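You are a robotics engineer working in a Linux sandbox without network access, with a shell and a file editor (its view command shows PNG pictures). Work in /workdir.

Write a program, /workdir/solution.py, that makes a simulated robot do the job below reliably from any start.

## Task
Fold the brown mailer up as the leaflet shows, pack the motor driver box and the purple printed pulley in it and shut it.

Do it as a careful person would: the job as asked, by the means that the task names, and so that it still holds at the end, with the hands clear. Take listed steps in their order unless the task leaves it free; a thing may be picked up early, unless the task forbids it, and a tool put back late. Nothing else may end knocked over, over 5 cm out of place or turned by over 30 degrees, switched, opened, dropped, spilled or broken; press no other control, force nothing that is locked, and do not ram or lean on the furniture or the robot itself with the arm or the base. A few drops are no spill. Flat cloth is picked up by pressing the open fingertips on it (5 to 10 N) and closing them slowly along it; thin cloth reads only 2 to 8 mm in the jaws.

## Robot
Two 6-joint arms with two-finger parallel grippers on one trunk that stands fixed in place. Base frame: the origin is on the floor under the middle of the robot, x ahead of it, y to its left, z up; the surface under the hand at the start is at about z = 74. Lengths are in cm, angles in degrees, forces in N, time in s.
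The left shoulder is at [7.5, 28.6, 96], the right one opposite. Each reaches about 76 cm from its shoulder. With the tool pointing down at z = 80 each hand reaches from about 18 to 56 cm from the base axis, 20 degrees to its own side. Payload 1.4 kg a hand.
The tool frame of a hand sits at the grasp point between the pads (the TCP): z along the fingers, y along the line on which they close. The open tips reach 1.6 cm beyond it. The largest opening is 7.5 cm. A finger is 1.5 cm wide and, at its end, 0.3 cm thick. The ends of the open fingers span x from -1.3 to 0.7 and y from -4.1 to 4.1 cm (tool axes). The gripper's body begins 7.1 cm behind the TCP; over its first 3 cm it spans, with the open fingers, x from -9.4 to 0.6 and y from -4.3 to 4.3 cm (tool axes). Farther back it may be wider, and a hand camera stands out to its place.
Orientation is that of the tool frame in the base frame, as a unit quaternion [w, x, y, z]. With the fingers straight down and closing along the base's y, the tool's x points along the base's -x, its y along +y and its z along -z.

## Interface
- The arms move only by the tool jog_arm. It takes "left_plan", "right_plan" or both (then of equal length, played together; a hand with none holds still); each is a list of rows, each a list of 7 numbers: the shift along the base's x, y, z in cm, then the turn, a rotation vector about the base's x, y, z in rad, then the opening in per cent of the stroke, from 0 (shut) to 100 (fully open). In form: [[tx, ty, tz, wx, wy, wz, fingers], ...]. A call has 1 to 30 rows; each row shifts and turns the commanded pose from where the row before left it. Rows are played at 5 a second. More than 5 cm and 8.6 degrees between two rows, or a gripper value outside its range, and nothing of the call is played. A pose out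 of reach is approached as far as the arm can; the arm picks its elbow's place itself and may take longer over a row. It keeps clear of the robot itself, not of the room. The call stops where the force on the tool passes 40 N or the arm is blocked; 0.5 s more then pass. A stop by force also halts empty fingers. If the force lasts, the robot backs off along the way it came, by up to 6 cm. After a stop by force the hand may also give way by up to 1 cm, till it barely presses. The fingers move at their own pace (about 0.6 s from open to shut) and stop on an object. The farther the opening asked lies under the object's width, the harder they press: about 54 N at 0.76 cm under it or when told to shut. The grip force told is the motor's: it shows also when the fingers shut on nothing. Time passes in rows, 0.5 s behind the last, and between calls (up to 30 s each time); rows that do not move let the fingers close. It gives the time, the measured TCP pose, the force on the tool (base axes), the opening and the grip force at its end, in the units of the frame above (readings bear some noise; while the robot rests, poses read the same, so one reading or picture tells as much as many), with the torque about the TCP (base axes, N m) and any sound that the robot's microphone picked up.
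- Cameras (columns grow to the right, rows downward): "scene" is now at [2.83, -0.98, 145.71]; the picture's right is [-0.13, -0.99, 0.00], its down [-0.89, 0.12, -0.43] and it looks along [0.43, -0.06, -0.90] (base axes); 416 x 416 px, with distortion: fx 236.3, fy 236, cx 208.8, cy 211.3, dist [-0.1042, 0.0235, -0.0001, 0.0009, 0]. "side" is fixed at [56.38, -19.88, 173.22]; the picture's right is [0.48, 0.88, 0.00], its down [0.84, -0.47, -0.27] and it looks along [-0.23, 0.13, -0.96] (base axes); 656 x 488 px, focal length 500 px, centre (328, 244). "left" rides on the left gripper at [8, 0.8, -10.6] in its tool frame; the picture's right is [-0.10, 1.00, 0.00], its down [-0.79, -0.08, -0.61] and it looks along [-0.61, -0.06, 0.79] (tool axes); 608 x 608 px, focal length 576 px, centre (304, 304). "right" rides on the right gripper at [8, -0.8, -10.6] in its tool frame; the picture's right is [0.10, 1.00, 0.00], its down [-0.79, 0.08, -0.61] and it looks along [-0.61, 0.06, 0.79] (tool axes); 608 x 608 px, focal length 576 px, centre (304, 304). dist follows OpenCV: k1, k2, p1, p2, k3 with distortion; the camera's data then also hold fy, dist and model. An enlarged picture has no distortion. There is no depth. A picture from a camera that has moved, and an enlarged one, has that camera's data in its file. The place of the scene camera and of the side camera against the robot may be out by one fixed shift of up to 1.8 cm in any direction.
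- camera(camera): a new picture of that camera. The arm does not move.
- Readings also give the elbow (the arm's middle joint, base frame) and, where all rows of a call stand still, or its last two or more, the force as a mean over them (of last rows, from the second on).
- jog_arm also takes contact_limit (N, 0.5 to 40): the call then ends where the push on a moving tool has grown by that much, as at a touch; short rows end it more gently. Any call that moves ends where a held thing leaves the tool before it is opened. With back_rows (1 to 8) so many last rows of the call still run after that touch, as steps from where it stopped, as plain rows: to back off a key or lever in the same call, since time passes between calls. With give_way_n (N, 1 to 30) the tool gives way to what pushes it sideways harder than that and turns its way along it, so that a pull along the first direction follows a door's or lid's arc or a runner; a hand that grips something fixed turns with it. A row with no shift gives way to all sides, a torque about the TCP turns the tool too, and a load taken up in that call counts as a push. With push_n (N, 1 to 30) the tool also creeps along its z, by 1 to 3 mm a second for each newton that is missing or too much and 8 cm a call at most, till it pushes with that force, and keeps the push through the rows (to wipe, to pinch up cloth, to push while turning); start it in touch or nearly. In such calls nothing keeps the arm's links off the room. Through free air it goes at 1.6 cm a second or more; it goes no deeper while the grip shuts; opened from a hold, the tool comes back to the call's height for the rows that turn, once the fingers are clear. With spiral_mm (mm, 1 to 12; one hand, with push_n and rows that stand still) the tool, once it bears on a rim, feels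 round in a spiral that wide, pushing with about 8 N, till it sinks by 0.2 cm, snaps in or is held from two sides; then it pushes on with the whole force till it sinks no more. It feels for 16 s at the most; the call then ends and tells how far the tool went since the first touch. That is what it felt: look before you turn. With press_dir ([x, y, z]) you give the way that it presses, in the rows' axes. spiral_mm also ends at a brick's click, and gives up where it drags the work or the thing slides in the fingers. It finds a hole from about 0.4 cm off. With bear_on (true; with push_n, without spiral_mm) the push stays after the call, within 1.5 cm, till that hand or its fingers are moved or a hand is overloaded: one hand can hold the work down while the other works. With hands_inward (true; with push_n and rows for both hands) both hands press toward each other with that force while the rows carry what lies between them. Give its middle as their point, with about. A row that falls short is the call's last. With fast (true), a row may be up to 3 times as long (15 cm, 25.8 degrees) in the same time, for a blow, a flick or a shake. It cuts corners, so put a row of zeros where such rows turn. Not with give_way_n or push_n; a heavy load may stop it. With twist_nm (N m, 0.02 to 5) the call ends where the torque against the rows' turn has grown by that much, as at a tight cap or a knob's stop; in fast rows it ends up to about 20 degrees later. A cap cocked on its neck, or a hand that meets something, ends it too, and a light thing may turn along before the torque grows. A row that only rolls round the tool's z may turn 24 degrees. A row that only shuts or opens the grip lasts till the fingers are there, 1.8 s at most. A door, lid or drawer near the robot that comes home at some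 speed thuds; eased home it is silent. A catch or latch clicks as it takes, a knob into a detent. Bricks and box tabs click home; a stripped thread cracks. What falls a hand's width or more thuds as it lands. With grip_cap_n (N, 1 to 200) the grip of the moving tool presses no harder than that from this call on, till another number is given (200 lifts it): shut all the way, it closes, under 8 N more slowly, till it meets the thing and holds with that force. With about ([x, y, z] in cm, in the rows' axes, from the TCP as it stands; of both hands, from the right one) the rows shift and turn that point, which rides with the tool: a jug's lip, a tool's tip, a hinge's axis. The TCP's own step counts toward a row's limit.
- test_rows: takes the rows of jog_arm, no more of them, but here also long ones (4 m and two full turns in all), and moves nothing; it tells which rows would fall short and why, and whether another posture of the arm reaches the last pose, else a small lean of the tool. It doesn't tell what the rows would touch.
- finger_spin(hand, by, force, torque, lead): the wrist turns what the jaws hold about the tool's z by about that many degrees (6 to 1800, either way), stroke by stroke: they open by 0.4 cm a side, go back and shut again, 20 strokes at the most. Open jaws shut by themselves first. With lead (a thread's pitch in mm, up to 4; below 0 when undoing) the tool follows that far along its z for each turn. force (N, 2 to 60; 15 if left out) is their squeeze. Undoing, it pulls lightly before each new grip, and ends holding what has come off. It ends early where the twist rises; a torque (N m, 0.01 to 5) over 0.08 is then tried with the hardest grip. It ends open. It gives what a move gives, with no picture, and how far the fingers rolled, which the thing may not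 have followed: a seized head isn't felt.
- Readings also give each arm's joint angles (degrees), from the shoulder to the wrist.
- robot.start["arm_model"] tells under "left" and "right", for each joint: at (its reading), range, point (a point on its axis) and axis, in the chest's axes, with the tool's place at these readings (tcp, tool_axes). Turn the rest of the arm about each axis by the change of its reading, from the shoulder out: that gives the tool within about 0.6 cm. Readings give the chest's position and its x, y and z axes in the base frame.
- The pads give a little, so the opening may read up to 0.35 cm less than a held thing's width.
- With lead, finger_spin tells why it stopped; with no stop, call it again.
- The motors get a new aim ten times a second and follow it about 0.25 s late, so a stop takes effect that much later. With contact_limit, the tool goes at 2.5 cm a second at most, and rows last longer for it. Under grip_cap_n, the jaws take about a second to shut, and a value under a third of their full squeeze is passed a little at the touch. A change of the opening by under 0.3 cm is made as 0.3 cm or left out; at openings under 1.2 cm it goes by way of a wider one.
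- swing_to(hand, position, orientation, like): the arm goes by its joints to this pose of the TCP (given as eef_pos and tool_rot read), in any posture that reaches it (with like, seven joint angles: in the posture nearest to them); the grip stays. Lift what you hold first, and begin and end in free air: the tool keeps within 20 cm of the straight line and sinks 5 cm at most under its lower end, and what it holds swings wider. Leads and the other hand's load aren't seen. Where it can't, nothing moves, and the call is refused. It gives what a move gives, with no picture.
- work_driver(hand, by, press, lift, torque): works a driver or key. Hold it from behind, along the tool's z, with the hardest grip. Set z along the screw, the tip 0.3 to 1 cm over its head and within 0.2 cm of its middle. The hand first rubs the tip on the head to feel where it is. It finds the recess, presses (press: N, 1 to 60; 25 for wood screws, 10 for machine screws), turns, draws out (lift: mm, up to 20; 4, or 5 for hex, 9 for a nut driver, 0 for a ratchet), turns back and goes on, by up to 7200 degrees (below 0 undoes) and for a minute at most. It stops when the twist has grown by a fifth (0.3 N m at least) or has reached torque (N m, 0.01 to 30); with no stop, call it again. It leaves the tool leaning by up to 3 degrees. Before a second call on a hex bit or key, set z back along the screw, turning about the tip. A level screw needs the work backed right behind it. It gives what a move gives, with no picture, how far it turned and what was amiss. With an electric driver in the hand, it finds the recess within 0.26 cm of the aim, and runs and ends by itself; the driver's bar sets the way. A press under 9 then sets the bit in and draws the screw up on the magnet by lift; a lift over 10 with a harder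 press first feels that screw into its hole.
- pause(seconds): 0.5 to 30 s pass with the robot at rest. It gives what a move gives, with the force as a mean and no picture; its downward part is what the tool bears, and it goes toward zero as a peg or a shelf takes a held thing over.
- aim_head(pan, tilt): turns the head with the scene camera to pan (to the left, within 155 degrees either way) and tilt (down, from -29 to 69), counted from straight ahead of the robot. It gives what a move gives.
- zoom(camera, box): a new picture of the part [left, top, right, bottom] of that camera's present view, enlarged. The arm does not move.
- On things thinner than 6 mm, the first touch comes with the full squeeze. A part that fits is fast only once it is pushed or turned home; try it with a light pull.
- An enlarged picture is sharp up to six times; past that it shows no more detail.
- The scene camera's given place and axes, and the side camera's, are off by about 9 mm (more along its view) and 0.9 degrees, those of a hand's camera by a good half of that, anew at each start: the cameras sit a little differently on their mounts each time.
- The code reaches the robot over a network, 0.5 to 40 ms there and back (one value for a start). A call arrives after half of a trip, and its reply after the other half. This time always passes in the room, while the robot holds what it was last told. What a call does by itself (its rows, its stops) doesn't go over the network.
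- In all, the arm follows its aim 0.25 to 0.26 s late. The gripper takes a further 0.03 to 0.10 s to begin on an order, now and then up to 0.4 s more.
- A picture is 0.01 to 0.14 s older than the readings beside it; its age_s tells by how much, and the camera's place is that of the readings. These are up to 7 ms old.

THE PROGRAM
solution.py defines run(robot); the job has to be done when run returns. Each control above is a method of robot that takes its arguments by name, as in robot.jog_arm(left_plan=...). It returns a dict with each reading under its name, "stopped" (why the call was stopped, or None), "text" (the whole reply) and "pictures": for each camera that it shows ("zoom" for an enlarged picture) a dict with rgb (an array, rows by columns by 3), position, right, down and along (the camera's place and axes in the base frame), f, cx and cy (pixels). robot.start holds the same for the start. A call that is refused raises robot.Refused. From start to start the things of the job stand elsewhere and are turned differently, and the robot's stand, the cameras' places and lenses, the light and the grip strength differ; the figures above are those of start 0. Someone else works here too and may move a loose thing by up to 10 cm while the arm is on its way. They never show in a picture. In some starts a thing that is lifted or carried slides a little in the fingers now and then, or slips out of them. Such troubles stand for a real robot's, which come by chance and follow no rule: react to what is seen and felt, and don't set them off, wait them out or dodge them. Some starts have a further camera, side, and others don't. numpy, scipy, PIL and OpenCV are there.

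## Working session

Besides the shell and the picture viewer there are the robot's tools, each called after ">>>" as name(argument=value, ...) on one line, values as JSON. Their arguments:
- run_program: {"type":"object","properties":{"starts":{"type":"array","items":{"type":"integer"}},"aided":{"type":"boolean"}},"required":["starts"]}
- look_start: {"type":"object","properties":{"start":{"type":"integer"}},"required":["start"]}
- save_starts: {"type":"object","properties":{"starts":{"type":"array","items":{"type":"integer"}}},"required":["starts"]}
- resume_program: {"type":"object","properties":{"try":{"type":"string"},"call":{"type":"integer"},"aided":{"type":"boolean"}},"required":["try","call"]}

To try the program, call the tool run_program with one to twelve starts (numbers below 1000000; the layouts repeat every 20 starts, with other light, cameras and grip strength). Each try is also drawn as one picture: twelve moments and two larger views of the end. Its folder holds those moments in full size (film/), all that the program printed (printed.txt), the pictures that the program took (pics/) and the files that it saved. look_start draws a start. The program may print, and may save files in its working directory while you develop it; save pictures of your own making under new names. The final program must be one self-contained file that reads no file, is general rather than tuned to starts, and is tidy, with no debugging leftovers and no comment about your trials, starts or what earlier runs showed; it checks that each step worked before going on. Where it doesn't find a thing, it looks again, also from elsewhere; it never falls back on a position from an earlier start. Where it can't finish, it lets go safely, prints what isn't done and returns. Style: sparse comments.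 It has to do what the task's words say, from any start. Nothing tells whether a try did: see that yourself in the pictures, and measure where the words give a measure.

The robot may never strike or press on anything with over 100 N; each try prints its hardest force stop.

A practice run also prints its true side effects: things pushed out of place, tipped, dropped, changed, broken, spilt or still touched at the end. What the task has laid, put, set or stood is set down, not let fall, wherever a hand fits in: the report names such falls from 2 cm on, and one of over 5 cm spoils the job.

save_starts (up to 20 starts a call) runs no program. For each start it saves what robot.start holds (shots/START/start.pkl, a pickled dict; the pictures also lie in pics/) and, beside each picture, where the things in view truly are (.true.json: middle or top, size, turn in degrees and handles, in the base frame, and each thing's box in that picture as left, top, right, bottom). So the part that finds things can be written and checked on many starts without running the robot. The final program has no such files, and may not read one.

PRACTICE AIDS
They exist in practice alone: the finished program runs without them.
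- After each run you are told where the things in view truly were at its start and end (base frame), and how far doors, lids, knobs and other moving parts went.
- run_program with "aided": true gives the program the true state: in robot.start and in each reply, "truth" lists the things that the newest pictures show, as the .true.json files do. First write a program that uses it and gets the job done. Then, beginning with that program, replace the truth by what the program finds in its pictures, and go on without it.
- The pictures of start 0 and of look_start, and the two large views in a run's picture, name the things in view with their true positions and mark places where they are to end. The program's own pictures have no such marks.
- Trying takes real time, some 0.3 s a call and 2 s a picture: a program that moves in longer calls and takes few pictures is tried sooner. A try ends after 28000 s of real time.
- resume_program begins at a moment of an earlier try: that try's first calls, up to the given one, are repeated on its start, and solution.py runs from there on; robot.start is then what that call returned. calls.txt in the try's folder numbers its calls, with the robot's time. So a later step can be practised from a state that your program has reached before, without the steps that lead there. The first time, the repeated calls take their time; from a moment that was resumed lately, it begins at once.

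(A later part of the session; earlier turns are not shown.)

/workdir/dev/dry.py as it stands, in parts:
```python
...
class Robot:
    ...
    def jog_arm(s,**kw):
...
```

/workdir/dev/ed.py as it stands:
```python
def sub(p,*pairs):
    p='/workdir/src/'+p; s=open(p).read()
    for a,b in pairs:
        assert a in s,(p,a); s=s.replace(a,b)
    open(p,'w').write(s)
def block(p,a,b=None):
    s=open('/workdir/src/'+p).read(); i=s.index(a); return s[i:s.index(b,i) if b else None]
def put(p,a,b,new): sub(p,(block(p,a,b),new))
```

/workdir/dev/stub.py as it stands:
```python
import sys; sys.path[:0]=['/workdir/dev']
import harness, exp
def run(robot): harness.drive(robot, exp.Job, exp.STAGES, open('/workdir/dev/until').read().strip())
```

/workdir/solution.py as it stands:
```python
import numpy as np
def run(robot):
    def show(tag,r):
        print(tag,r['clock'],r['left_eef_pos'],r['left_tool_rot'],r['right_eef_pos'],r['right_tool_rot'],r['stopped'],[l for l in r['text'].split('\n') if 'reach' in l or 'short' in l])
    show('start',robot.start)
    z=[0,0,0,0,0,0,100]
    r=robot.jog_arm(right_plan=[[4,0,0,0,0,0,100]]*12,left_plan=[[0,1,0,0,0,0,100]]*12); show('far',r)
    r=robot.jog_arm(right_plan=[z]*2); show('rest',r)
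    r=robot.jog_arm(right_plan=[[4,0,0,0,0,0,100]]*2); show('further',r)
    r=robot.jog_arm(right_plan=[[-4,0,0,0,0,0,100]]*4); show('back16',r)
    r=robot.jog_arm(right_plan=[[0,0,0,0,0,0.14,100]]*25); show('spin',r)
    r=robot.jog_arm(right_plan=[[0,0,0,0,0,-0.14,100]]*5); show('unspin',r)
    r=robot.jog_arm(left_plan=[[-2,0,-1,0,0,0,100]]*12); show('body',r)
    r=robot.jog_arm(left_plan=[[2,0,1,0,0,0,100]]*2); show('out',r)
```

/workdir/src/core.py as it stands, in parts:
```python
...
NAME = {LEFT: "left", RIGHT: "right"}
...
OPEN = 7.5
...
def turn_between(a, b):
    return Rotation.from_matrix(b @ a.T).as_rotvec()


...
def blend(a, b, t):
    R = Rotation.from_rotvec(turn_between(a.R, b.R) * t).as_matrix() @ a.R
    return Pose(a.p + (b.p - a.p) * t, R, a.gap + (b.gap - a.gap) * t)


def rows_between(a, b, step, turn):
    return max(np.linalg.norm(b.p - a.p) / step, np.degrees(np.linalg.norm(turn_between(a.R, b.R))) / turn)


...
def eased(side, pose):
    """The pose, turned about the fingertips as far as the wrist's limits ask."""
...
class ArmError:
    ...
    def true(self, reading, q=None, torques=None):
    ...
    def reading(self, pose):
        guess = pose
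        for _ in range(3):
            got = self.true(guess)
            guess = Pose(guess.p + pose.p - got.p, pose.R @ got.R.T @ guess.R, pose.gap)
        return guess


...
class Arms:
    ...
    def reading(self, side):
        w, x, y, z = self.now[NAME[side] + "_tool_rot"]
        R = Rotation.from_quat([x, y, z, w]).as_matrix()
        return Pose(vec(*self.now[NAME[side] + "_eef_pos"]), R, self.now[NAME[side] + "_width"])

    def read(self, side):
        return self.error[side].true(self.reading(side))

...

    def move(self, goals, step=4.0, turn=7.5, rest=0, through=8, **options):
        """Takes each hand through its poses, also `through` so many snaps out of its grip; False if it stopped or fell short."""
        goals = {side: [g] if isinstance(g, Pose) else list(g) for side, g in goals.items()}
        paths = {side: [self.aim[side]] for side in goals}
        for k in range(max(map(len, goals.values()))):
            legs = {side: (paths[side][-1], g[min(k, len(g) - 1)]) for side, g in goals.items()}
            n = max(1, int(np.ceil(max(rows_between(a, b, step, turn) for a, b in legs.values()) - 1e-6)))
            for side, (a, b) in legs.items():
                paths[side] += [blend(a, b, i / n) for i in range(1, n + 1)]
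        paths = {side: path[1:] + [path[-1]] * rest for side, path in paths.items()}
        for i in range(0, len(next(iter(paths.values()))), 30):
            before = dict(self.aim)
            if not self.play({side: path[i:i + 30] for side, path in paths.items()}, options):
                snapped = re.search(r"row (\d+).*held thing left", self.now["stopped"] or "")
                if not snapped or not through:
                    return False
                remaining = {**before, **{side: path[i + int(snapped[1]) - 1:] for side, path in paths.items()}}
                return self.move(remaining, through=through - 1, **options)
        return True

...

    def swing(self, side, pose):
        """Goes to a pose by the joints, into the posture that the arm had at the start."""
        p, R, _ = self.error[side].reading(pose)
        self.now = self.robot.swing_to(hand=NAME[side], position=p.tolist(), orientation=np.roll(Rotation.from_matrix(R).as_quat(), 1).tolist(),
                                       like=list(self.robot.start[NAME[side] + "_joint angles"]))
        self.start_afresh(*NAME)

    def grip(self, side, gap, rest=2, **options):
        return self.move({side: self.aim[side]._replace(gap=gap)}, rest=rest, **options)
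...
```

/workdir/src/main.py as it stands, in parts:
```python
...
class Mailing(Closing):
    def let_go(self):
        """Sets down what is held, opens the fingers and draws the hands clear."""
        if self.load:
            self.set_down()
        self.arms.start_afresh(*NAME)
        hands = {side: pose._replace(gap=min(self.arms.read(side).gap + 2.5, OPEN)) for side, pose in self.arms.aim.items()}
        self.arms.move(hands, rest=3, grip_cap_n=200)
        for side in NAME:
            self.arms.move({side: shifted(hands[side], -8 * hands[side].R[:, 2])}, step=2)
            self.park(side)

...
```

>>> run_program(starts=[0], aided=true)

```text
start 0: the program ran to its end; ended at 14 s after 8 calls; force stops 0; side effects: none; picture: runs/099_start0/film.png
truly, at the start (base frame, cm): brown mailer middle [30.0, -4.5, 74.1], turned -104.0 degrees; motor driver box middle [47.5, 23.6, 74.9], turned 25.0 degrees; brown mailer inside top [30.4, -4.6, 74.3], turned -104.0 degrees; purple printed pulley middle [46.8, -41.5, 74.8], turned -176.0 degrees; brown mailer right back ear middle [35.2, -17.5, 74.1], turned to 0.0 degrees (shut 90.0, open 0.0); brown mailer right lid wing middle [43.6, -18.6, 74.1], turned to 0.0 degrees (shut 90.0, open 0.0); brown mailer right inner wall middle [25.4, -22.7, 74.1], turned to 0.0 degrees (shut 90.0, open 0.0); brown mailer right wall top middle [26.2, -19.6, 74.1], turned to 0.0 degrees (shut 90.0, open 0.0); brown mailer right outer wall middle [27.0, -16.4, 74.1], turned to -0.0 degrees (shut 90.0, open 0.0); brown mailer left front ear middle [24.8, 8.5, 74.1], turned to -0.0 degrees (shut 90.0, open 0.0); brown mailer left outer wall middle [33.0, 7.4, 74.1], turned to -0.0 degrees (shut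 90.0, open 0.0); brown mailer left wall top middle [33.8, 10.6, 74.1], turned to 0.0 degrees (shut 90.0, open 0.0); brown mailer front wall middle [21.9, -2.5, 74.1], turned to 0.0 degrees (shut 90.0, open 0.0); brown mailer left inner wall middle [34.6, 13.8, 74.1], turned to 0.0 degrees (shut 90.0, open 0.0); brown mailer left back ear middle [40.7, 4.5, 74.1], turned to 0.0 degrees (shut 90.0, open 0.0); brown mailer lid middle [46.1, -8.5, 74.1], turned to -0.0 degrees (shut 90.0, open 0.0)
truly, at the end (base frame, cm): brown mailer middle [30.0, -4.5, 74.1], turned -104.0 degrees; motor driver box middle [47.5, 23.6, 74.9], turned 25.0 degrees; brown mailer inside top [30.4, -4.6, 74.3], turned -104.0 degrees; purple printed pulley middle [46.8, -41.5, 74.8], turned -176.0 degrees; brown mailer right inner wall middle [25.4, -22.7, 74.1], turned to 0.0 degrees (shut 90.0, open 0.0); brown mailer right wall top middle [26.2, -19.6, 74.1], turned to 0.0 degrees (shut 90.0, open 0.0); brown mailer right back ear middle [35.2, -17.5, 74.1], turned to 0.0 degrees (shut 90.0, open 0.0); brown mailer left front ear middle [24.8, 8.5, 74.1], turned to -0.0 degrees (shut 90.0, open 0.0); brown mailer right outer wall middle [27.0, -16.4, 74.1], turned to -0.0 degrees (shut 90.0, open 0.0); brown mailer front wall middle [21.9, -2.5, 74.1], turned to 0.0 degrees (shut 90.0, open 0.0); brown mailer right lid wing middle [43.6, -18.6, 74.1], turned to 0.0 degrees (shut 90.0, open 0.0); brown mailer right front ear middle [19.3, -13.5, 74.1], turned to -0.0 degrees (shut 90.0, open 0.0); brown mailer left outer wall middle [33.0, 7.4, 74.1], turned to -0.0 degrees (shut 90.0, open 0.0); brown mailer back wall middle [38.1, -6.5, 74.1], turned to -0.0 degrees (shut 90.0, open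 0.0); brown mailer left wall top middle [33.8, 10.6, 74.1], turned to 0.0 degrees (shut 90.0, open 0.0); brown mailer left inner wall middle [34.6, 13.8, 74.1], turned to 0.0 degrees (shut 90.0, open 0.0)
truly, parts that move: brown mailer right back ear turns from 90 (shut) to 0 (open) degrees: 0 at the start, 0 to 0 on the way, 0 at the end; brown mailer right lid wing turns from 90 (shut) to 0 (open) degrees: 0 at the start, 0 to 0 on the way, 0 at the end; brown mailer right inner wall turns from 90 (shut) to 0 (open) degrees: 0 at the start, 0 to 0 on the way, 0 at the end; brown mailer right wall top turns from 90 (shut) to 0 (open) degrees: 0 at the start, 0 to 0 on the way, 0 at the end; brown mailer right outer wall turns from 90 (shut) to 0 (open) degrees: -0 at the start, -0 to -0 on the way, -0 at the end; brown mailer left front ear turns from 90 (shut) to 0 (open) degrees: -0 at the start, -0 to -0 on the way, -0 at the end; brown mailer left outer wall turns from 90 (shut) to 0 (open) degrees: -0 at the start, -0 to -0 on the way, -0 at the end; brown mailer left wall top turns from 90 (shut) to 0 (open) degrees: 0 at the start, 0 to 0 on the way, 0 at the end
start 0.0 [26.53, 6.32, 101.24] [-0.001, 0.002, 1.0, -0.003] [36.79, -29.23, 95.14] [-0.001, 0.0, 1.0, 0.003] None []
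far 1.4 [26.49, 9.18, 101.14] [-0.003, 0.001, 1.0, -0.001] [47.72, -29.19, 95.18] [0.004, 0.001, 1.0, 0.003] None ['right hand out of reach, approached as far as the arm can: row 3 (row 3: joint 4 at its end (1 is at the shoulder); short by 1.1 cm and 0.0 degrees)']
rest 2.3 [26.47, 9.17, 101.13] [-0.004, 0.001, 1.0, -0.001] [47.69, -29.14, 95.14] [0.003, 0.0, 1.0, 0.003] None []
further 3.1 [26.47, 9.17, 101.13] [-0.004, 0.001, 1.0, -0.001] [47.79, -29.13, 95.15] [0.004, 0.0, 1.0, 0.003] None ['right hand out of reach, approached as far as the arm can: row 1 (row 1: joint 4 at its end (1 is at the shoulder); short by 3.9 cm and 0.0 degrees)']
back16 4.4 [26.47, 9.17, 101.13] [-0.004, 0.001, 1.0, -0.001] [31.77, -29.26, 95.02] [-0.001, 0.0, 1.0, 0.003] None []
spin 8.4 [26.47, 9.18, 101.13] [-0.004, 0.001, 1.0, -0.001] [31.97, -28.99, 94.98] [0.0, 0.899, -0.438, -0.005] None ['right hand out of reach, approached as far as the arm can: row 17 (row 17: joint 6 at its end (1 is at the shoulder); short by 0.1 cm and 8.0 degrees)']
unspin 10.0 [26.47, 9.19, 101.13] [-0.004, 0.001, 1.0, -0.001] [31.66, -29.1, 94.98] [-0.002, -0.697, 0.717, 0.004] None []
body 13.0 [2.46, 9.27, 89.33] [-0.004, 0.002, 1.0, -0.004] [31.7, -29.13, 95.01] [-0.001, -0.697, 0.717, 0.003] None []
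out 13.9 [6.27, 9.43, 91.11] [-0.004, 0.002, 1.0, -0.002] [31.71, -29.13, 95.01] [-0.001, -0.697, 0.717, 0.003] None []
```

```bash
cd /workdir/dev; python3 - <<'E'
from ed import *
put('core.py','    def move(self, goals, step=4.0','    def swing(self','''    def move(self, goals, step=4.0, turn=7.5, rest=0, hitches=20, **options):
        """Takes each hand through its poses, past snaps out of its grip and slight lacks of reach; False if it can't."""
        goals = {side: [g] if isinstance(g, Pose) else list(g) for side, g in goals.items()}
        paths = {side: [self.aim[side]] for side in goals}
        for k in range(max(map(len, goals.values()))):
            legs = {side: (paths[side][-1], g[min(k, len(g) - 1)]) for side, g in goals.items()}
            n = max(1, int(np.ceil(max(rows_between(a, b, step, turn) for a, b in legs.values()) - 1e-6)))
            for side, (a, b) in legs.items():
                paths[side] += [blend(a, b, i / n) for i in range(1, n + 1)]
        paths = {side: path[1:] + [path[-1]] * rest for side, path in paths.items()}
        for i in range(0, len(next(iter(paths.values()))), 30):
            before = dict(self.aim)
            short_row = self.play({side: path[i:i + 30] for side, path in paths.items()}, options)
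            if self.now["stopped"]:
                snapped = re.search(r"row (\\d+).*held thing left", self.now["stopped"])
                remaining = snapped and {**before, **{side: path[i + int(snapped[1]) - 1:] for side, path in paths.items()}}
            elif short_row:
                near = all(rows_between(self.aim[side], path[i + short_row - 1], 3, 10) < 1 for side, path in paths.items())
                remaining = near and {side: path[i + short_row:] or self.aim[side] for side, path in paths.items()}
            else:
                continue
            return bool(remaining and hitches) and self.move(remaining, hitches=hitches - 1, **options)
        return True

    def play(self, paths, options):
        """Sends one call and notes where the motors aim after it; gives the row that fell short, if one did."""
        sent = {side: [self.sent[side]] for side in paths}
        for side, path in paths.items():
            for pose in path:
                last, pose = sent[side][-1], eased(side, self.error[side].reading(pose))
                sent[side].append(blend(last, pose, 1 / max(rows_between(last, pose, 4.9, 8.5), 1))._replace(gap=pose.gap))
        plans = {NAME[side] + "_plan": [[*map(float, b.p - a.p), *map(float, turn_between(a.R, b.R)),
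                                         float(np.clip(100 * b.gap / OPEN, 0, 100))] for a, b in zip(path, path[1:])]
                 for side, path in sent.items()}
        self.now = self.robot.jog_arm(**plans, **options)
        self.clicks += "".join(re.findall("heard:.*", self.now["text"])).count("click")
        lacks = {side: re.search(NAME[side] + r" hand out of reach.*row (\\d+).*short by ([\\d.]+) cm and ([\\d.]+)", self.now["text"])
                 for side in paths}
        row = max(int(lack[1]) if lack else 0 for lack in lacks.values())
        for side, path in paths.items():
            self.aim[side], self.sent[side] = path[row - 1], sent[side][row or -1]
            if lacks[side]:
                last, asked = sent[side][row - 1:row + 1]
                share = (float(lacks[side][2]) / 4.9 + float(lacks[side][3]) / 8.5) / (rows_between(last, asked, 4.9, np.inf)
                                                                                       + rows_between(last, asked, np.inf, 8.5) + 1e-6)
                self.assume(side, blend(asked, last, min(share, 1)))
        if self.now["stopped"]:
            self.start_afresh()
        return row

    def assume(self, side, sent):
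        self.sent[side] = sent._replace(gap=self.sent[side].gap)
        self.aim[side] = self.error[side].true(self.sent[side])

    def start_afresh(self):
        """After a stop the motors aim at where the hands are."""
        for side in NAME:
            self.assume(side, self.reading(side))

''')
sub('core.py',("        self.start_afresh(*NAME)\n\n    def grip","        self.start_afresh()\n\n    def grip"))
sub('main.py',('''        self.arms.start_afresh(*NAME)
        hands = {side: pose._replace(gap=min(self.arms.read(side).gap + 2.5, OPEN)) for side, pose in self.arms.aim.items()}
        self.arms.move(hands, rest=3, grip_cap_n=200)
''','''        self.arms.move({side: self.arms.read(side)._replace(gap=self.arms.aim[side].gap) for side in NAME}, step=2)
        hands = {side: pose._replace(gap=min(self.arms.read(side).gap + 2.5, OPEN)) for side, pose in self.arms.aim.items()}
        self.arms.move(hands, rest=3, grip_cap_n=200)
'''))
E
grep -n "start_afresh\|through" ../src/*.py; cat ../src/pack.py ../src/lid.py
```

```text
../src/card.py:107:        """For each ray from the eye through a point, and each panel: how far along the ray it is met (inf if not)."""
../src/core.py:231:        """Takes each hand through its poses, past snaps out of its grip and slight lacks of reach; False if it can't."""
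../src/core.py:277:            self.start_afresh()
../src/core.py:284:    def start_afresh(self):
../src/core.py:294:        self.start_afresh()
../src/view.py:48:        """An image of this view as it lies on the level plane through `middle`: rows along x, columns along y."""
from sides import *

GRASP_Z, GRASP_PITCH, RESTING_U = 0.55, 26, 0.8


class Packing(Sides):
    def let_go_of_box(self):
        """Lets go of the side wall, and presses it home again in case the grip has eased its tabs."""
        side = self.holder
        self.go(-side, self.at(-side, (-3, 22, 12), (0, 0, 20), OPEN), step=4, turn=7.5)
        self.steady(force=0)
        self.arms.grip(side, 3.5, grip_cap_n=200)
        self.go(side, shifted(self.arms.aim[side], 8 * Z), step=3)
        self.look()
        self.seat_side(side, (10, 18), self.arms.clicks)
        self.go(side, self.at(side, (-3, 22, 12), (0, 0, 20), OPEN), step=4)
        self.park()

    def in_box(self, place):
        u, v, _ = self.card.place.local(place.origin)
        return abs(u) < WALL_U and abs(v) < SIDE_V

    def grasp_for(self, kind, place):
        """The grasp across the thing that leaves the arm most room."""
        side, options = kind.side, []
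        yaws = np.arange(0, 360, 180 if kind is DRIVER else 15) + place.yaw
        if self.in_box(place):
            yaws = [max(yaws, key=lambda yaw: cos(yaw - self.card.place.yaw))]
        for yaw in yaws:
            gap = kind.width + 1.2 if self.in_box(place) else OPEN
            pose = Place(*place.origin[:2], yaw).pose(side, (-kind.ahead, 0, GRASP_Z), tool(0, 0, GRASP_PITCH), gap)
            room = min(joint_room(side, pose), joint_room(side, shifted(pose, 6 * Z)), 10 * stand_room(side, pose))
            options.append((min(room, 12) - 0.03 * abs(joints(side, pose)[0][5]), pose))
        return max(options, key=lambda option: option[0])[1]

    def holds(self, kind):
        return abs(self.arms.read(kind.side).gap - kind.width) < 0.7

    def between_fingers(self, side):
        """The fine detail that the hand's camera shows of what the hand holds."""
        view = self.eyes.hand(side)
        column, row = view.centre.astype(int)
        return (view.light - cv2.GaussianBlur(view.light, (0, 0), 4))[row - 124:row + 96, column - 110:column + 110]

    def stand_by(self, side):
        hand = self.arms.aim[side]
        self.go(side, shifted(hand, max(0, TABLE + 10 - hand.p[2]) * vec(-0.1, 0, 1)), step=3)
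        self.go(side, self.at(side, (-3, 22, 12), (0, 0, 20), hand.gap), step=4, turn=7.5)
        self.park(side)

    def pick(self, kind, place):
        """Grips the thing; False if it was not there."""
        side, pose = kind.side, self.grasp_for(kind, place)
        self.travel(side, shifted(pose, 4 * Z), 10)
        seen = spot(self.eyes.hand(side), kind, place.origin, 4)
        if not seen or np.linalg.norm(seen.origin - place.origin) > 2.5:
            return False
        turn = (seen.yaw - place.yaw + 90) % 180 - 90
        pose = carried(shifted(pose, -place.origin), Pose(seen.origin, rot(Z, turn), 0.0))
        self.go(side, shifted(pose, 3 * Z), pose, step=2)
        self.arms.grip(side, 0.0, rest=7, grip_cap_n=16)
        self.load = kind
        return self.holds(kind)

    def set_down(self):
        """Lowers whatever the hand still holds to the table, and lets it go."""
        side, gap = self.load.side, self.load.width + 1.2
        hand = self.arms.aim[side]
        if self.holds(self.load):
            self.arms.move({side: shifted(hand, (TABLE + GRASP_Z - (hand.p + hand.R @ TIP)[2]) * Z)}, step=1.0)
        self.arms.grip(side, gap, grip_cap_n=200)
        self.load = None

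    def carry(self, kind, height):
        """Takes the held thing into the box, unless it slides or slips on the way."""
        side, u = kind.side, RESTING_U - kind.ahead
        gripped = self.between_fingers(side)[50:-50, 50:-50]

        def pose(u, v, z):
            return self.at(side, (u, v, GRASP_Z + z), (0, 0, GRASP_PITCH))

        def firm():
            match = cv2.matchTemplate(self.between_fingers(side), gripped, cv2.TM_CCOEFF_NORMED)
            slide = np.hypot(*np.subtract(np.unravel_index(match.argmax(), match.shape), 50))
            note("seat", slide, match.max())
            return self.holds(kind) and slide < kind.play

        hand, beside = self.arms.aim[side], pose(-1.5, 17, height)
        self.go(side, shifted(hand, height * Z), beside, step=3, turn=7.5)
        self.look()
        if not firm():
            return
        self.go(side, pose(-1.5, 16, 7.8), pose(u - 0.9, 3.5, 7.8), step=2.5)
        if firm():
            self.go(side, pose(u - 0.7, 3.5, 4), step=1.5)
            if self.arms.lag(side)[2] < 1.0:
                return self.go(side, pose(u - 0.4, 3.5, 2), pose(u, 3.5, 0.4), step=0.8)
        self.go(side, pose(u - 0.9, 3.5, 9), pose(-1.5, 17, 9), step=2.5)

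    def lies_well(self, kind, place):
        """In the box, and the driver box clear of where the tuck flap goes."""
        ahead, turn = self.card.place.local(place.origin)[0], place.yaw - self.card.place.yaw
        note("lies", self.card.place.local(place.origin), turn)
        return self.in_box(place) and (kind is PULLEY or ahead - 4 * abs(cos(turn)) - 2.4 * abs(sin(turn)) > -4.6 and ahead < 2.2)

    def pack(self, kind):
        for _ in range(7):
            self.look()
            place = self.find(kind)
            if self.lies_well(kind, place):
                return
            if self.pick(kind, place):
                self.carry(kind, 7.8 if self.in_box(place) else 2.5)
            if self.load:
                self.set_down()
            self.stand_by(kind.side)
        raise Failed(f"the {kind.name} could not be put in the mailer")
from pack import *

UPRIGHT = rot(Y, 90)
CLOSING_X, LID, WING_BENT = 34.5, TUCK_U - LID_U, 83
TUCK_WAY = [(9, 42, 7), (16, 48, 7), (23, 53, 7), (30, 57, 7), (36, 62, 7), (40, 70, 7), (43, 80, 7), (45, 90, 6.5), (46, 99, 5.6), (47, 106, 4.7),
            (49, 109, 4.2), (53, 110, 4.2), (57, 110, 4.2), (61, 110, 4.2), (65, 110, 4.2)]


def tuck_point(lid, tuck, radius):
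    """The u and z of a point on the tuck flap's outer face."""
    along_lid, along_tuck = (vec(-sin(angle), cos(angle)) for angle in (lid, lid + tuck))
    return vec(WALL_U, HEIGHT + THICK / 2) + LID * along_lid + radius * along_tuck + THICK / 2 * vec(along_tuck[1], -along_tuck[0])


class Closing(Packing):
    def hold_front(self, side):
        """Takes the box by its front wall and slides it to where both hands reach its lid."""
        def pose(z, gap=0.0, force=0):
            return self.at(side, (-WALL_U, 4.5, z), (-90, 0, 28), gap, force=(0, 0, -force))

        for _ in range(3):
            self.approach(side, lambda: pose(8, 3), 8)
            self.go(side, pose(7, 3), pose(3.3, 3), step=2)
            self.go(side, pose(3.3), rest=5, grip_cap_n=40)
            if self.pinches_card(side):
                break
            self.leave_front(side)
        else:
            raise Failed("the front wall could not be gripped")
        self.card = Card(CLOSING_X, 0, 0, self.card.angles)
        self.go(side, pose(3.3), pose(3.3, force=3), step=1.0, turn=3)
        self.look()

    def leave_front(self, side):
        here = self.arms.read(side)
        self.go(side, here._replace(gap=0.0))
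        self.go(side, here._replace(gap=2.5), rest=2, grip_cap_n=200)
        self.go(side, shifted(here._replace(gap=2.5), 8 * Z), self.at(side, (-3, 21, 12), (-90, 0, 35), 2.5), step=3)

    def crease_wing(self, side):
        wing = "wing", side

        def pose(angle, gap=0.0, out=0.0):
            return self.card.bent((wing, angle)).pose(wing, side, (15.8, 10.8 + out, 0), UPRIGHT @ tool(-90, 0, 45), gap)

        start = self.card.angles[wing]
        self.go(side, pose(start, 4, 6), step=3, turn=7.5)
        self.go(side, pose(start, 4), step=2)
        self.go(side, pose(start), rest=4)
        self.go(side, *(pose(angle) for angle in (25, 50, 75, 100) if angle > start))
        self.go(side, pose(75), pose(52))
        self.go(side, pose(52, 3), rest=2)
        self.go(side, pose(52, 3, 5), step=2.5)
        self.look((wing, 49))

    def squeeze_wing(self, side, gap):
        """The near finger carries the wing round, and presses it toward the far finger behind the lid."""
        def pose(v, z, gap):
            return self.card.pose("lid", side, (LID_U + 5.5, WING_V + v, z), UPRIGHT @ tool(-90, 0, 62), gap, (-0.6, -gap / 2, 1.6))

        def arc(angle, gap, radius=3.6):
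            return pose(radius * cos(angle) + 0.14 * sin(angle), radius * sin(angle) - 0.14 * cos(angle), gap)

        self.go(side, arc(15, 6, 7.6), step=3, turn=7.5)
        self.go(side, arc(30, 6), arc(60, 6), arc(90, 6), arc(115, 5, 4), arc(135, 3.6, 4.6))
        self.go(side, arc(150, 2.6, 4.9), arc(165, gap, 4.9), step=0.5, rest=3)
        self.go(side, pose(-4.7, 3.2, 3.8), pose(-4.4, 6.3, OPEN), step=0.2, rest=2)
        self.go(side, pose(6, 6.3, OPEN), step=2.5)
        self.look((("wing", side), 88))

    def bend_wing(self, side):
        wing = "wing", side
        self.hold_front(-side)
        for gap in (1.3, 1.1, 0.9):
            if self.card.angles[wing] < 32:
                self.crease_wing(side)
            if self.card.angles[wing] >= 32:
                self.squeeze_wing(side, gap)
            if self.card.angles[wing] >= WING_BENT:
                break
        self.leave_front(-side)

    def on_tuck(self, side, lid, tuck, gap=0.0, out=0.0, push=0.0, pull=0.0):
        card = self.card.bent(("lid", lid), ("tuck", tuck))
        pose = card.pose("tuck", side, (TUCK_U + 1.8, 3.5 + out, 0), UPRIGHT @ tool(-90, 0, 28), gap)
        return pushing(side, pose, card.frame("lid").R @ vec(-push, 0, pull))

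    def back_stop(self, side):
        """The flat of a finger behind the back wall keeps the box from sliding away."""
        def pose(u, v, z):
            return self.card.place.pose(side, (WALL_U + u, v, z), tool(-90, 0, 49) @ rot(X, 18), 3.6, (0, -2.1, 1.6))

        self.approach(side, lambda: pose(1.5, 13, 4), 7)
        self.go(side, pose(1.5, -1, 3), step=2.5)
        self.go(side, pose(-0.5, -1, 3), step=0.7, rest=1)
        self.look()

    def crease_tuck(self, side):
        lid = self.card.angles["lid"]
        self.travel(side, self.on_tuck(side, lid, 0, 4, 11))
        self.go(side, self.on_tuck(side, lid, 0, 4), step=2)
        self.go(side, self.on_tuck(side, lid, 0), rest=4)
        self.go(side, *(self.on_tuck(side, 2, tuck, push=3, pull=-min(2, tuck / 10)) for tuck in (5, 25, 50, 78)))
        self.go(side, self.on_tuck(side, 2, 60, push=2, pull=-1), self.on_tuck(side, 2, 38))
        self.go(side, self.on_tuck(side, 2, 38, 6), rest=2)
        self.go(side, self.on_tuck(side, 2, 38, 6, 9), step=2.5)
        self.look(("tuck", 37))

    def bend_tuck(self, side):
        for _ in range(4):
            if self.card.angles["tuck"] > 22:
                return
            self.crease_tuck(side)
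        raise Failed("the tuck flap would not stay bent")

    def astride_lid(self, side, near, gap, tilt, force=(0, 0)):
        """The near fingertip at this u and z, the far one over the lid."""
        return self.at(side, (near[0], 0, near[1]), (-90, tilt, 35), gap, (0.6, -gap / 2, 1.6), (force[0], 0, force[1]))

    def fold_tuck(self, side):
        """One fingertip folds the tuck flap, the other joins it on the lid, and both lead the flap into the box."""
        rest = vec(self.card.angles["lid"], self.card.angles["tuck"])
        start = self.astride_lid(side, tuck_point(*rest, 4.4), 7, -16)
        self.travel(side, shifted(start, 2.5 * Z), 18)
        self.go(side, start)
        stop, beyond = self.tip(-side)[0], np.zeros(2)
        for lid, tuck, gap in TUCK_WAY:
            if tuck < min(rest[1] + 3, 100):
                continue
            lid = max(lid, rest[0] + 5)
            near = tuck_point(lid, tuck, np.interp(tuck, (50, 70), (4.3, 3.8)))
            levers = near - tuck_point(0, 0, -LID), near - tuck_point(lid, tuck, 0)
            moments = 17 * np.clip(((lid, tuck) - rest) / np.maximum(rest, 18), 0, 1)
            force = np.linalg.solve([(-z, u) for u, z in levers], moments)
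            aim = near + vec(self.tip(-side)[0] - stop, 0) + beyond
            self.go(side, self.astride_lid(side, aim, gap, min(-16, 32 - lid), force), step=0.8)
            miss = near + vec(self.tip(-side)[0] - stop, 0) + 0.05 * force - self.tip(side, (0.6, -gap / 2, 1.6))[::2]
            beyond = np.clip(beyond + 0.5 * miss, -2, 2)
        self.card = self.card.changed(self.card.place.R[:, 0] * (self.tip(-side)[0] - stop))

    def press_home(self, side):
        """The far fingertip takes the lid over and shuts it while the near one lets the tuck flap go."""
        def pose(u, z, gap, tilt, down, ahead=0.0):
            return self.at(side, (u, 0, z), (-90, tilt, 35), gap, (0.6, gap / 2, 1.6), (ahead, 0, -down))

        self.go(side, pose(-0.6, 8.5, 4.1, -33, 5, 2), pose(-0.6, 8.3, 4.1, -33, 6.5, 1.5), step=0.5, rest=1)
        self.go(side, pose(-0.6, 8.3, 5.3, -18, 6), pose(-0.7, 7.6, 7, -5, 5), step=0.8)
        self.go(side, pose(-1.2, 6.2, 7, -5, 5), pose(-1.2, 6.2, 7, -5, 9), step=0.8, rest=2)
        self.go(side, pose(-1.2, 6.4, 7, -5, 0), pose(-1.2, 12, 7, -5, 0))
        self.go(side, self.at(side, (-2, 22, 13), (-90, 0, 35), 7), step=4)

    def leave_back(self, side):
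        here = self.arms.aim[side]
        away = self.card.place.R @ vec(2, 0, 0)
        self.go(side, shifted(here, away), shifted(here, away + self.card.place.R @ vec(0, 14 * side, 2)), step=3)
        self.go(side, self.at(side, (0, 23, 12), (-70, 0, 30), here.gap), step=4)

    def is_shut(self, side):
        """From above, an open lid has nearly the outline of a shut one; so a hand looks from the side as well."""
        self.go(side, self.at(side, (-2, 22, 12), (-90, 0, 32), OPEN), step=4)
        beside, above = self.eyes.hand(side), self.picture(self.card.place.point(3, 0, 3), 26)
        guesses = [follow(above, self.card.bent(("lid", lid), ("tuck", 38 + 0.55 * lid)), {"lid": 3, "tuck": 8}, 2.5)[0] for lid in (90, 70, 50, 32, 14)]
        self.card = max(guesses, key=lambda card: cover(above, card) + cover(beside, card))
        note("shut?", *[f"{c.angles['lid']:.0f},{c.angles['tuck']:.0f}:{cover(above, c):.0f}+{cover(beside, c):.0f}" for c in guesses])
        self.look()
        return self.card.angles["lid"] > 80

    def bend_wings(self):
        sides = -self.lead, self.lead
        for enough in (WING_BENT, 80, 76):
            for side in sides:
                if self.card.angles["wing", side] < WING_BENT:
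                    self.bend_wing(side)
            if min(self.look(*((("wing", side), 84) for side in sides))) >= enough:
                return
        raise Failed("the lid's wings would not stay bent")

    def shove_box(self, side):
        """A fingertip on the front wall pushes the box back to where both hands reach it."""
        def pose(u, v, z):
            return self.at(side, (u - WALL_U, v, z), (-90, 0, 49))

        way = CLOSING_X - self.card.place.origin[0]
        self.approach(side, lambda: pose(-2, 17, 4), 7)
        self.go(side, pose(-2, 0, 2.5), step=2.5)
        self.go(side, pose(way, 0, 2.5), step=1)
        self.go(side, pose(way - 2, 0, 2.5), pose(way - 2, 17, 4), pose(way, 22, 12), step=2.5)
        self.card = self.card.changed(self.card.place.R[:, 0] * way)
        self.look()

    def shut(self):
        side = -self.lead
        self.look()
        for _ in range(5):
            if self.card.place.origin[0] < CLOSING_X - 2.5:
                self.shove_box(side)
            if self.card.angles["lid"] < 22:
                self.bend_wings()
            self.back_stop(-side)
            self.bend_tuck(side)
            self.fold_tuck(side)
            self.press_home(side)
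            self.leave_back(-side)
            if self.is_shut(side):
                return self.park()
        raise Failed("the lid would not stay shut")
```

```bash
cd /workdir; cp dev/stub.py solution.py; cd dev; python3 build.py
```

```text
lines 1773 longest 153 unused ['run']
twice []
```

>>> run_program(starts=[200,208,210,211,212,213,214,215,216,217,218,219], aided=true)

```text
start 200: the program ran to its end; ended at 571 s after 404 calls; force stops 0; side effects: none; picture: runs/100_start200/film.png
truly, at the start (base frame, cm): brown mailer middle [30.0, -4.5, 74.1], turned -104.0 degrees; motor driver box middle [47.5, 23.6, 74.9], turned 25.0 degrees; brown mailer inside top [30.4, -4.6, 74.3], turned -104.0 degrees; purple printed pulley middle [46.8, -41.5, 74.8], turned -176.0 degrees; napkin middle [54.6, 38.8, 76.2], its own corners [[44.9, 40.8, 75.0], [49.1, 30.5, 74.1], [51.6, 31.9, 74.1], [65.3, 48.3, 74.1]], 23% lying open; teal t-shirt middle [56.9, -57.0, 77.5], its own corners (two of the hem, then the upper outer ends) [[48.8, -56.6, 74.2], [56.4, -54.7, 74.1], [58.5, -66.9, 74.1], [50.8, -49.7, 74.3]], the middle of its top edge [66.1, -62.3, 74.2], 17% lying open; brown mailer left inner wall middle [34.6, 13.8, 74.1], turned to 0.0 degrees (shut 90.0, open 0.0); brown mailer right inner wall middle [25.4, -22.7, 74.1], turned to 0.0 degrees (shut 90.0, open 0.0); brown mailer left wall top middle [33.8, 10.6, 74.1], turned to 0.0 degrees (shut 90.0, open 0.0); brown mailer right wall top middle [26.2, -19.6, 74.1], turned to 0.0 degrees (shut 90.0, open 0.0); brown mailer right back ear middle [35.2, -17.5, 74.1], turned to 0.0 degrees (shut 90.0, open 0.0)
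truly, at the end (base frame, cm): brown mailer middle [34.4, -0.4, 74.1], turned -91.0 degrees; motor driver box middle [35.1, 3.2, 75.2], turned -4.0 degrees; brown mailer inside top [34.8, -0.4, 74.3], turned -91.0 degrees; purple printed pulley middle [34.7, -3.7, 75.1], turned -164.0 degrees; napkin middle [54.6, 38.8, 76.2], its own corners [[44.9, 40.8, 75.0], [49.1, 30.5, 74.1], [51.6, 31.9, 74.1], [65.3, 48.3, 74.1]], 23% lying open; brown mailer right wall top middle [34.3, -9.4, 80.1], turned to 79.5 degrees (shut 90.0, open 0.0); brown mailer left wall top middle [34.5, 8.6, 80.1], turned to 79.8 degrees (shut 90.0, open 0.0); brown mailer right front ear middle [31.2, -9.4, 77.0], turned to 89.5 degrees (shut 90.0, open 0.0); brown mailer right outer wall middle [34.3, -9.8, 77.1], turned to 89.6 degrees (shut 90.0, open 0.0); brown mailer left front ear middle [31.4, 8.6, 77.0], turned to 89.5 degrees (shut 90.0, open 0.0); brown mailer right inner wall middle [34.3, -9.1, 77.3], turned to 99.7 degrees (shut 90.0, open 0.0); brown mailer left outer wall middle [34.5, 8.9, 77.1], turned to 89.6 degrees (shut 90.0, open 0.0); brown mailer right lid wing middle [34.4, -8.6, 77.7], turned to 89.9 degrees (shut 90.0, open 0.0); brown mailer right back ear middle [37.2, -9.5, 76.9], turned to 89.5 degrees (shut 90.0, open 0.0); brown mailer left inner wall middle [34.5, 8.2, 77.3], turned to 99.4 degrees (shut 90.0, open 0.0); brown mailer left lid wing middle [34.6, 7.8, 77.7], turned to 89.0 degrees (shut 90.0, open 0.0)
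truly, parts that move: brown mailer left inner wall turns from 90 (shut) to 0 (open) degrees: 0 at the start, 0 to 110.5 on the way, 99.4 at the end; brown mailer right inner wall turns from 90 (shut) to 0 (open) degrees: 0 at the start, 0 to 109.8 on the way, 99.7 at the end; brown mailer left wall top turns from 90 (shut) to 0 (open) degrees: 0 at the start, -0.2 to 99.4 on the way, 79.8 at the end; brown mailer right wall top turns from 90 (shut) to 0 (open) degrees: 0 at the start, 0 to 99.4 on the way, 79.5 at the end; brown mailer right back ear turns from 90 (shut) to 0 (open) degrees: 0 at the start, -49.5 to 158.7 on the way, 89.5 at the end; brown mailer right outer wall turns from 90 (shut) to 0 (open) degrees: -0 at the start, -0.5 to 90.4 on the way, 89.6 at the end; brown mailer right lid wing turns from 90 (shut) to 0 (open) degrees: 0 at the start, -18.2 to 165.9 on the way, 89.9 at the end; brown mailer right front ear turns from 90 (shut) to 0 (open) degrees: -0 at the start, -0 to 160.3 on the way, 89.5 at the end

start 208: the program ran to its end; ended at 593 s after 417 calls; force stops 0; side effects: none; picture: runs/100_start208/film.png
truly, at the start (base frame, cm): brown mailer middle [32.0, 5.8, 74.1], turned -90.0 degrees; motor driver box middle [43.2, 34.7, 74.9], turned -47.0 degrees; brown mailer inside top [32.4, 5.8, 74.3], turned -90.0 degrees; purple printed pulley middle [44.1, -18.9, 74.8], turned 173.0 degrees; brown mailer right front ear middle [23.7, -5.5, 74.1], turned to -0.0 degrees (shut 90.0, open 0.0); brown mailer right outer wall middle [31.9, -6.5, 74.1], turned to -0.0 degrees (shut 90.0, open 0.0); brown mailer right wall top middle [31.9, -9.8, 74.1], turned to 0.0 degrees (shut 90.0, open 0.0); brown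 mailer right inner wall middle [31.9, -13.0, 74.1], turned to 0.0 degrees (shut 90.0, open 0.0); brown mailer front wall middle [23.7, 5.9, 74.1], turned to 0.0 degrees (shut 90.0, open 0.0); brown mailer right back ear middle [40.1, -5.6, 74.1], turned to 0.0 degrees (shut 90.0, open 0.0); brown mailer back wall middle [40.4, 5.7, 74.1], turned to -0.0 degrees (shut 90.0, open 0.0); brown mailer right lid wing middle [48.5, -4.7, 74.1], turned to 0.0 degrees (shut 90.0, open 0.0); brown mailer left front ear middle [23.9, 17.2, 74.1], turned to -0.0 degrees (shut 90.0, open 0.0); brown mailer lid middle [48.6, 5.7, 74.1], turned to -0.0 degrees (shut 90.0, open 0.0); brown mailer left outer wall middle [32.1, 18.1, 74.1], turned to -0.0 degrees (shut 90.0, open 0.0); brown mailer left back ear middle [40.3, 17.1, 74.1], turned to 0.0 degrees (shut 90.0, open 0.0)
truly, at the end (base frame, cm): brown mailer middle [33.1, 1.3, 74.1], turned -87.0 degrees; motor driver box middle [34.1, 5.3, 75.2], turned 2.0 degrees; brown mailer inside top [33.5, 1.3, 74.3], turned -87.0 degrees; teal t-shirt middle [56.9, -37.0, 77.5], its own corners (two of the hem, then the upper outer ends) [[48.8, -36.6, 74.2], [56.4, -34.7, 74.1], [58.5, -46.9, 74.1], [50.8, -29.7, 74.3]], the middle of its top edge [66.1, -42.3, 74.2], 17% lying open; brown mailer right wall top middle [33.5, -7.7, 80.1], turned to 80.6 degrees (shut 90.0, open 0.0); brown mailer left wall top middle [32.7, 10.3, 80.1], turned to 78.6 degrees (shut 90.0, open 0.0); brown mailer right front ear middle [30.5, -7.9, 77.0], turned to 89.5 degrees (shut 90.0, open 0.0); brown mailer left front ear middle [29.6, 10.1, 77.0], turned to 89.5 degrees (shut 90.0, open 0.0); brown mailer right outer wall middle [33.5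, -8.1, 77.1], turned to 89.6 degrees (shut 90.0, open 0.0); brown mailer left outer wall middle [32.7, 10.6, 77.1], turned to 89.6 degrees (shut 90.0, open 0.0); brown mailer right inner wall middle [33.5, -7.4, 77.3], turned to 98.6 degrees (shut 90.0, open 0.0); brown mailer left inner wall middle [32.7, 9.9, 77.3], turned to 100.5 degrees (shut 90.0, open 0.0); brown mailer right lid wing middle [33.6, -6.9, 77.7], turned to 89.7 degrees (shut 90.0, open 0.0); brown mailer left lid wing middle [32.8, 9.5, 77.7], turned to 89.0 degrees (shut 90.0, open 0.0); brown mailer right back ear middle [36.5, -7.6, 76.9], turned to 89.5 degrees (shut 90.0, open 0.0); brown mailer left back ear middle [35.7, 10.4, 76.9], turned to 89.5 degrees (shut 90.0, open 0.0)
truly, parts that move: brown mailer right front ear turns from 90 (shut) to 0 (open) degrees: -0 at the start, -0 to 163.7 on the way, 89.5 at the end; brown mailer right outer wall turns from 90 (shut) to 0 (open) degrees: -0 at the start, -0 to 90.4 on the way, 89.6 at the end; brown mailer right wall top turns from 90 (shut) to 0 (open) degrees: 0 at the start, -0.2 to 99.5 on the way, 80.6 at the end; brown mailer right inner wall turns from 90 (shut) to 0 (open) degrees: 0 at the start, 0 to 105.4 on the way, 98.6 at the end; brown mailer front wall turns from 90 (shut) to 0 (open) degrees: 0 at the start, 0 to 90.4 on the way, 89.3 at the end; brown mailer right back ear turns from 90 (shut) to 0 (open) degrees: 0 at the start, -54.2 to 152.9 on the way, 89.5 at the end; brown mailer back wall turns from 90 (shut) to 0 (open) degrees: -0 at the start, -0 to 157.2 on the way, 91 at the end; brown mailer right lid wing turns from 90 (shut) to 0 (open) degrees: 0 at the start, -0.6 to 167.2 on the way, 89.7 at the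 end

start 210: the program ran to its end; ended at 752 s after 531 calls; force stops 0; side effects: post box back is still touched; picture: runs/100_start210/film.png
truly, at the start (base frame, cm): brown mailer middle [23.6, -8.5, 74.1], turned -93.0 degrees; motor driver box middle [36.0, 23.1, 74.9], turned -75.0 degrees; brown mailer inside top [24.0, -8.5, 74.3], turned -93.0 degrees; purple printed pulley middle [39.0, -37.5, 74.8], turned -175.0 degrees; brown mailer left outer wall middle [24.1, 3.8, 74.1], turned to -0.0 degrees (shut 90.0, open 0.0); brown mailer left back ear middle [32.3, 2.5, 74.1], turned to 0.0 degrees (shut 90.0, open 0.0); brown mailer left wall top middle [24.3, 7.1, 74.1], turned to 0.0 degrees (shut 90.0, open 0.0); brown mailer left inner wall middle [24.4, 10.3, 74.1], turned to 0.0 degrees (shut 90.0, open 0.0); brown mailer left front ear middle [15.9, 3.3, 74.1], turned to -0.0 degrees (shut 90.0, open 0.0); brown mailer back wall middle [31.9, -8.8, 74.1], turned to -0.0 degrees (shut 90.0, open 0.0); brown mailer left lid wing middle [40.6, 1.1, 74.1], turned to 0.0 degrees (shut 90.0, open 0.0); brown mailer front wall middle [15.3, -8.1, 74.1], turned to 0.0 degrees (shut 90.0, open 0.0); brown mailer right back ear middle [31.3, -20.2, 74.1], turned to 0.0 degrees (shut 90.0, open 0.0); brown mailer lid middle [40.1, -9.2, 74.1], turned to -0.0 degrees (shut 90.0, open 0.0); brown mailer right lid wing middle [39.7, -19.6, 74.1], turned to 0.0 degrees (shut 90.0, open 0.0); brown mailer right outer wall middle [23.0, -20.7, 74.1], turned to -0.0 degrees (shut 90.0, open 0.0)
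truly, at the end (base frame, cm): brown mailer middle [31.3, -34.1, 74.1], turned -107.0 degrees; motor driver box middle [34.2, -28.7, 75.2], turned -17.0 degrees; brown mailer inside top [31.7, -34.2, 74.3], turned -107.0 degrees; purple printed pulley middle [30.1, -39.9, 75.1], turned 173.0 degrees; brown mailer back wall middle [36.4, -35.7, 77.1], turned to 90.4 degrees (shut 90.0, open 0.0); brown mailer tuck flap middle [25.9, -32.5, 86.4], turned to 34.4 degrees (shut 90.0, open 0.0); brown mailer lid middle [32.4, -34.5, 83.2], turned to 53.0 degrees (shut 90.0, open 0.0); brown mailer left back ear middle [36.8, -26.4, 76.9], turned to 89.5 degrees (shut 90.0, open 0.0); brown mailer right back ear middle [31.5, -43.6, 76.9], turned to 89.5 degrees (shut 90.0, open 0.0); brown mailer left inner wall middle [33.8, -25.9, 77.3], turned to 99.3 degrees (shut 90.0, open 0.0); brown mailer left lid wing middle [33.5, -26.2, 81.5], turned to 90.0 degrees (shut 90.0, open 0.0); brown mailer left outer wall middle [34.0, -25.2, 77.1], turned to 89.6 degrees (shut 90.0, open 0.0); brown mailer left wall top middle [33.9, -25.5, 80.1], turned to 79.9 degrees (shut 90.0, open 0.0); brown mailer right lid wing middle [28.7, -42.0, 81.5], turned to 88.0 degrees (shut 90.0, open 0.0); brown mailer right outer wall middle [28.6, -43.1, 77.1], turned to 89.6 degrees (shut 90.0, open 0.0); brown mailer right wall top middle [28.6, -42.7, 80.1], turned to 80.3 degrees (shut 90.0, open 0.0)
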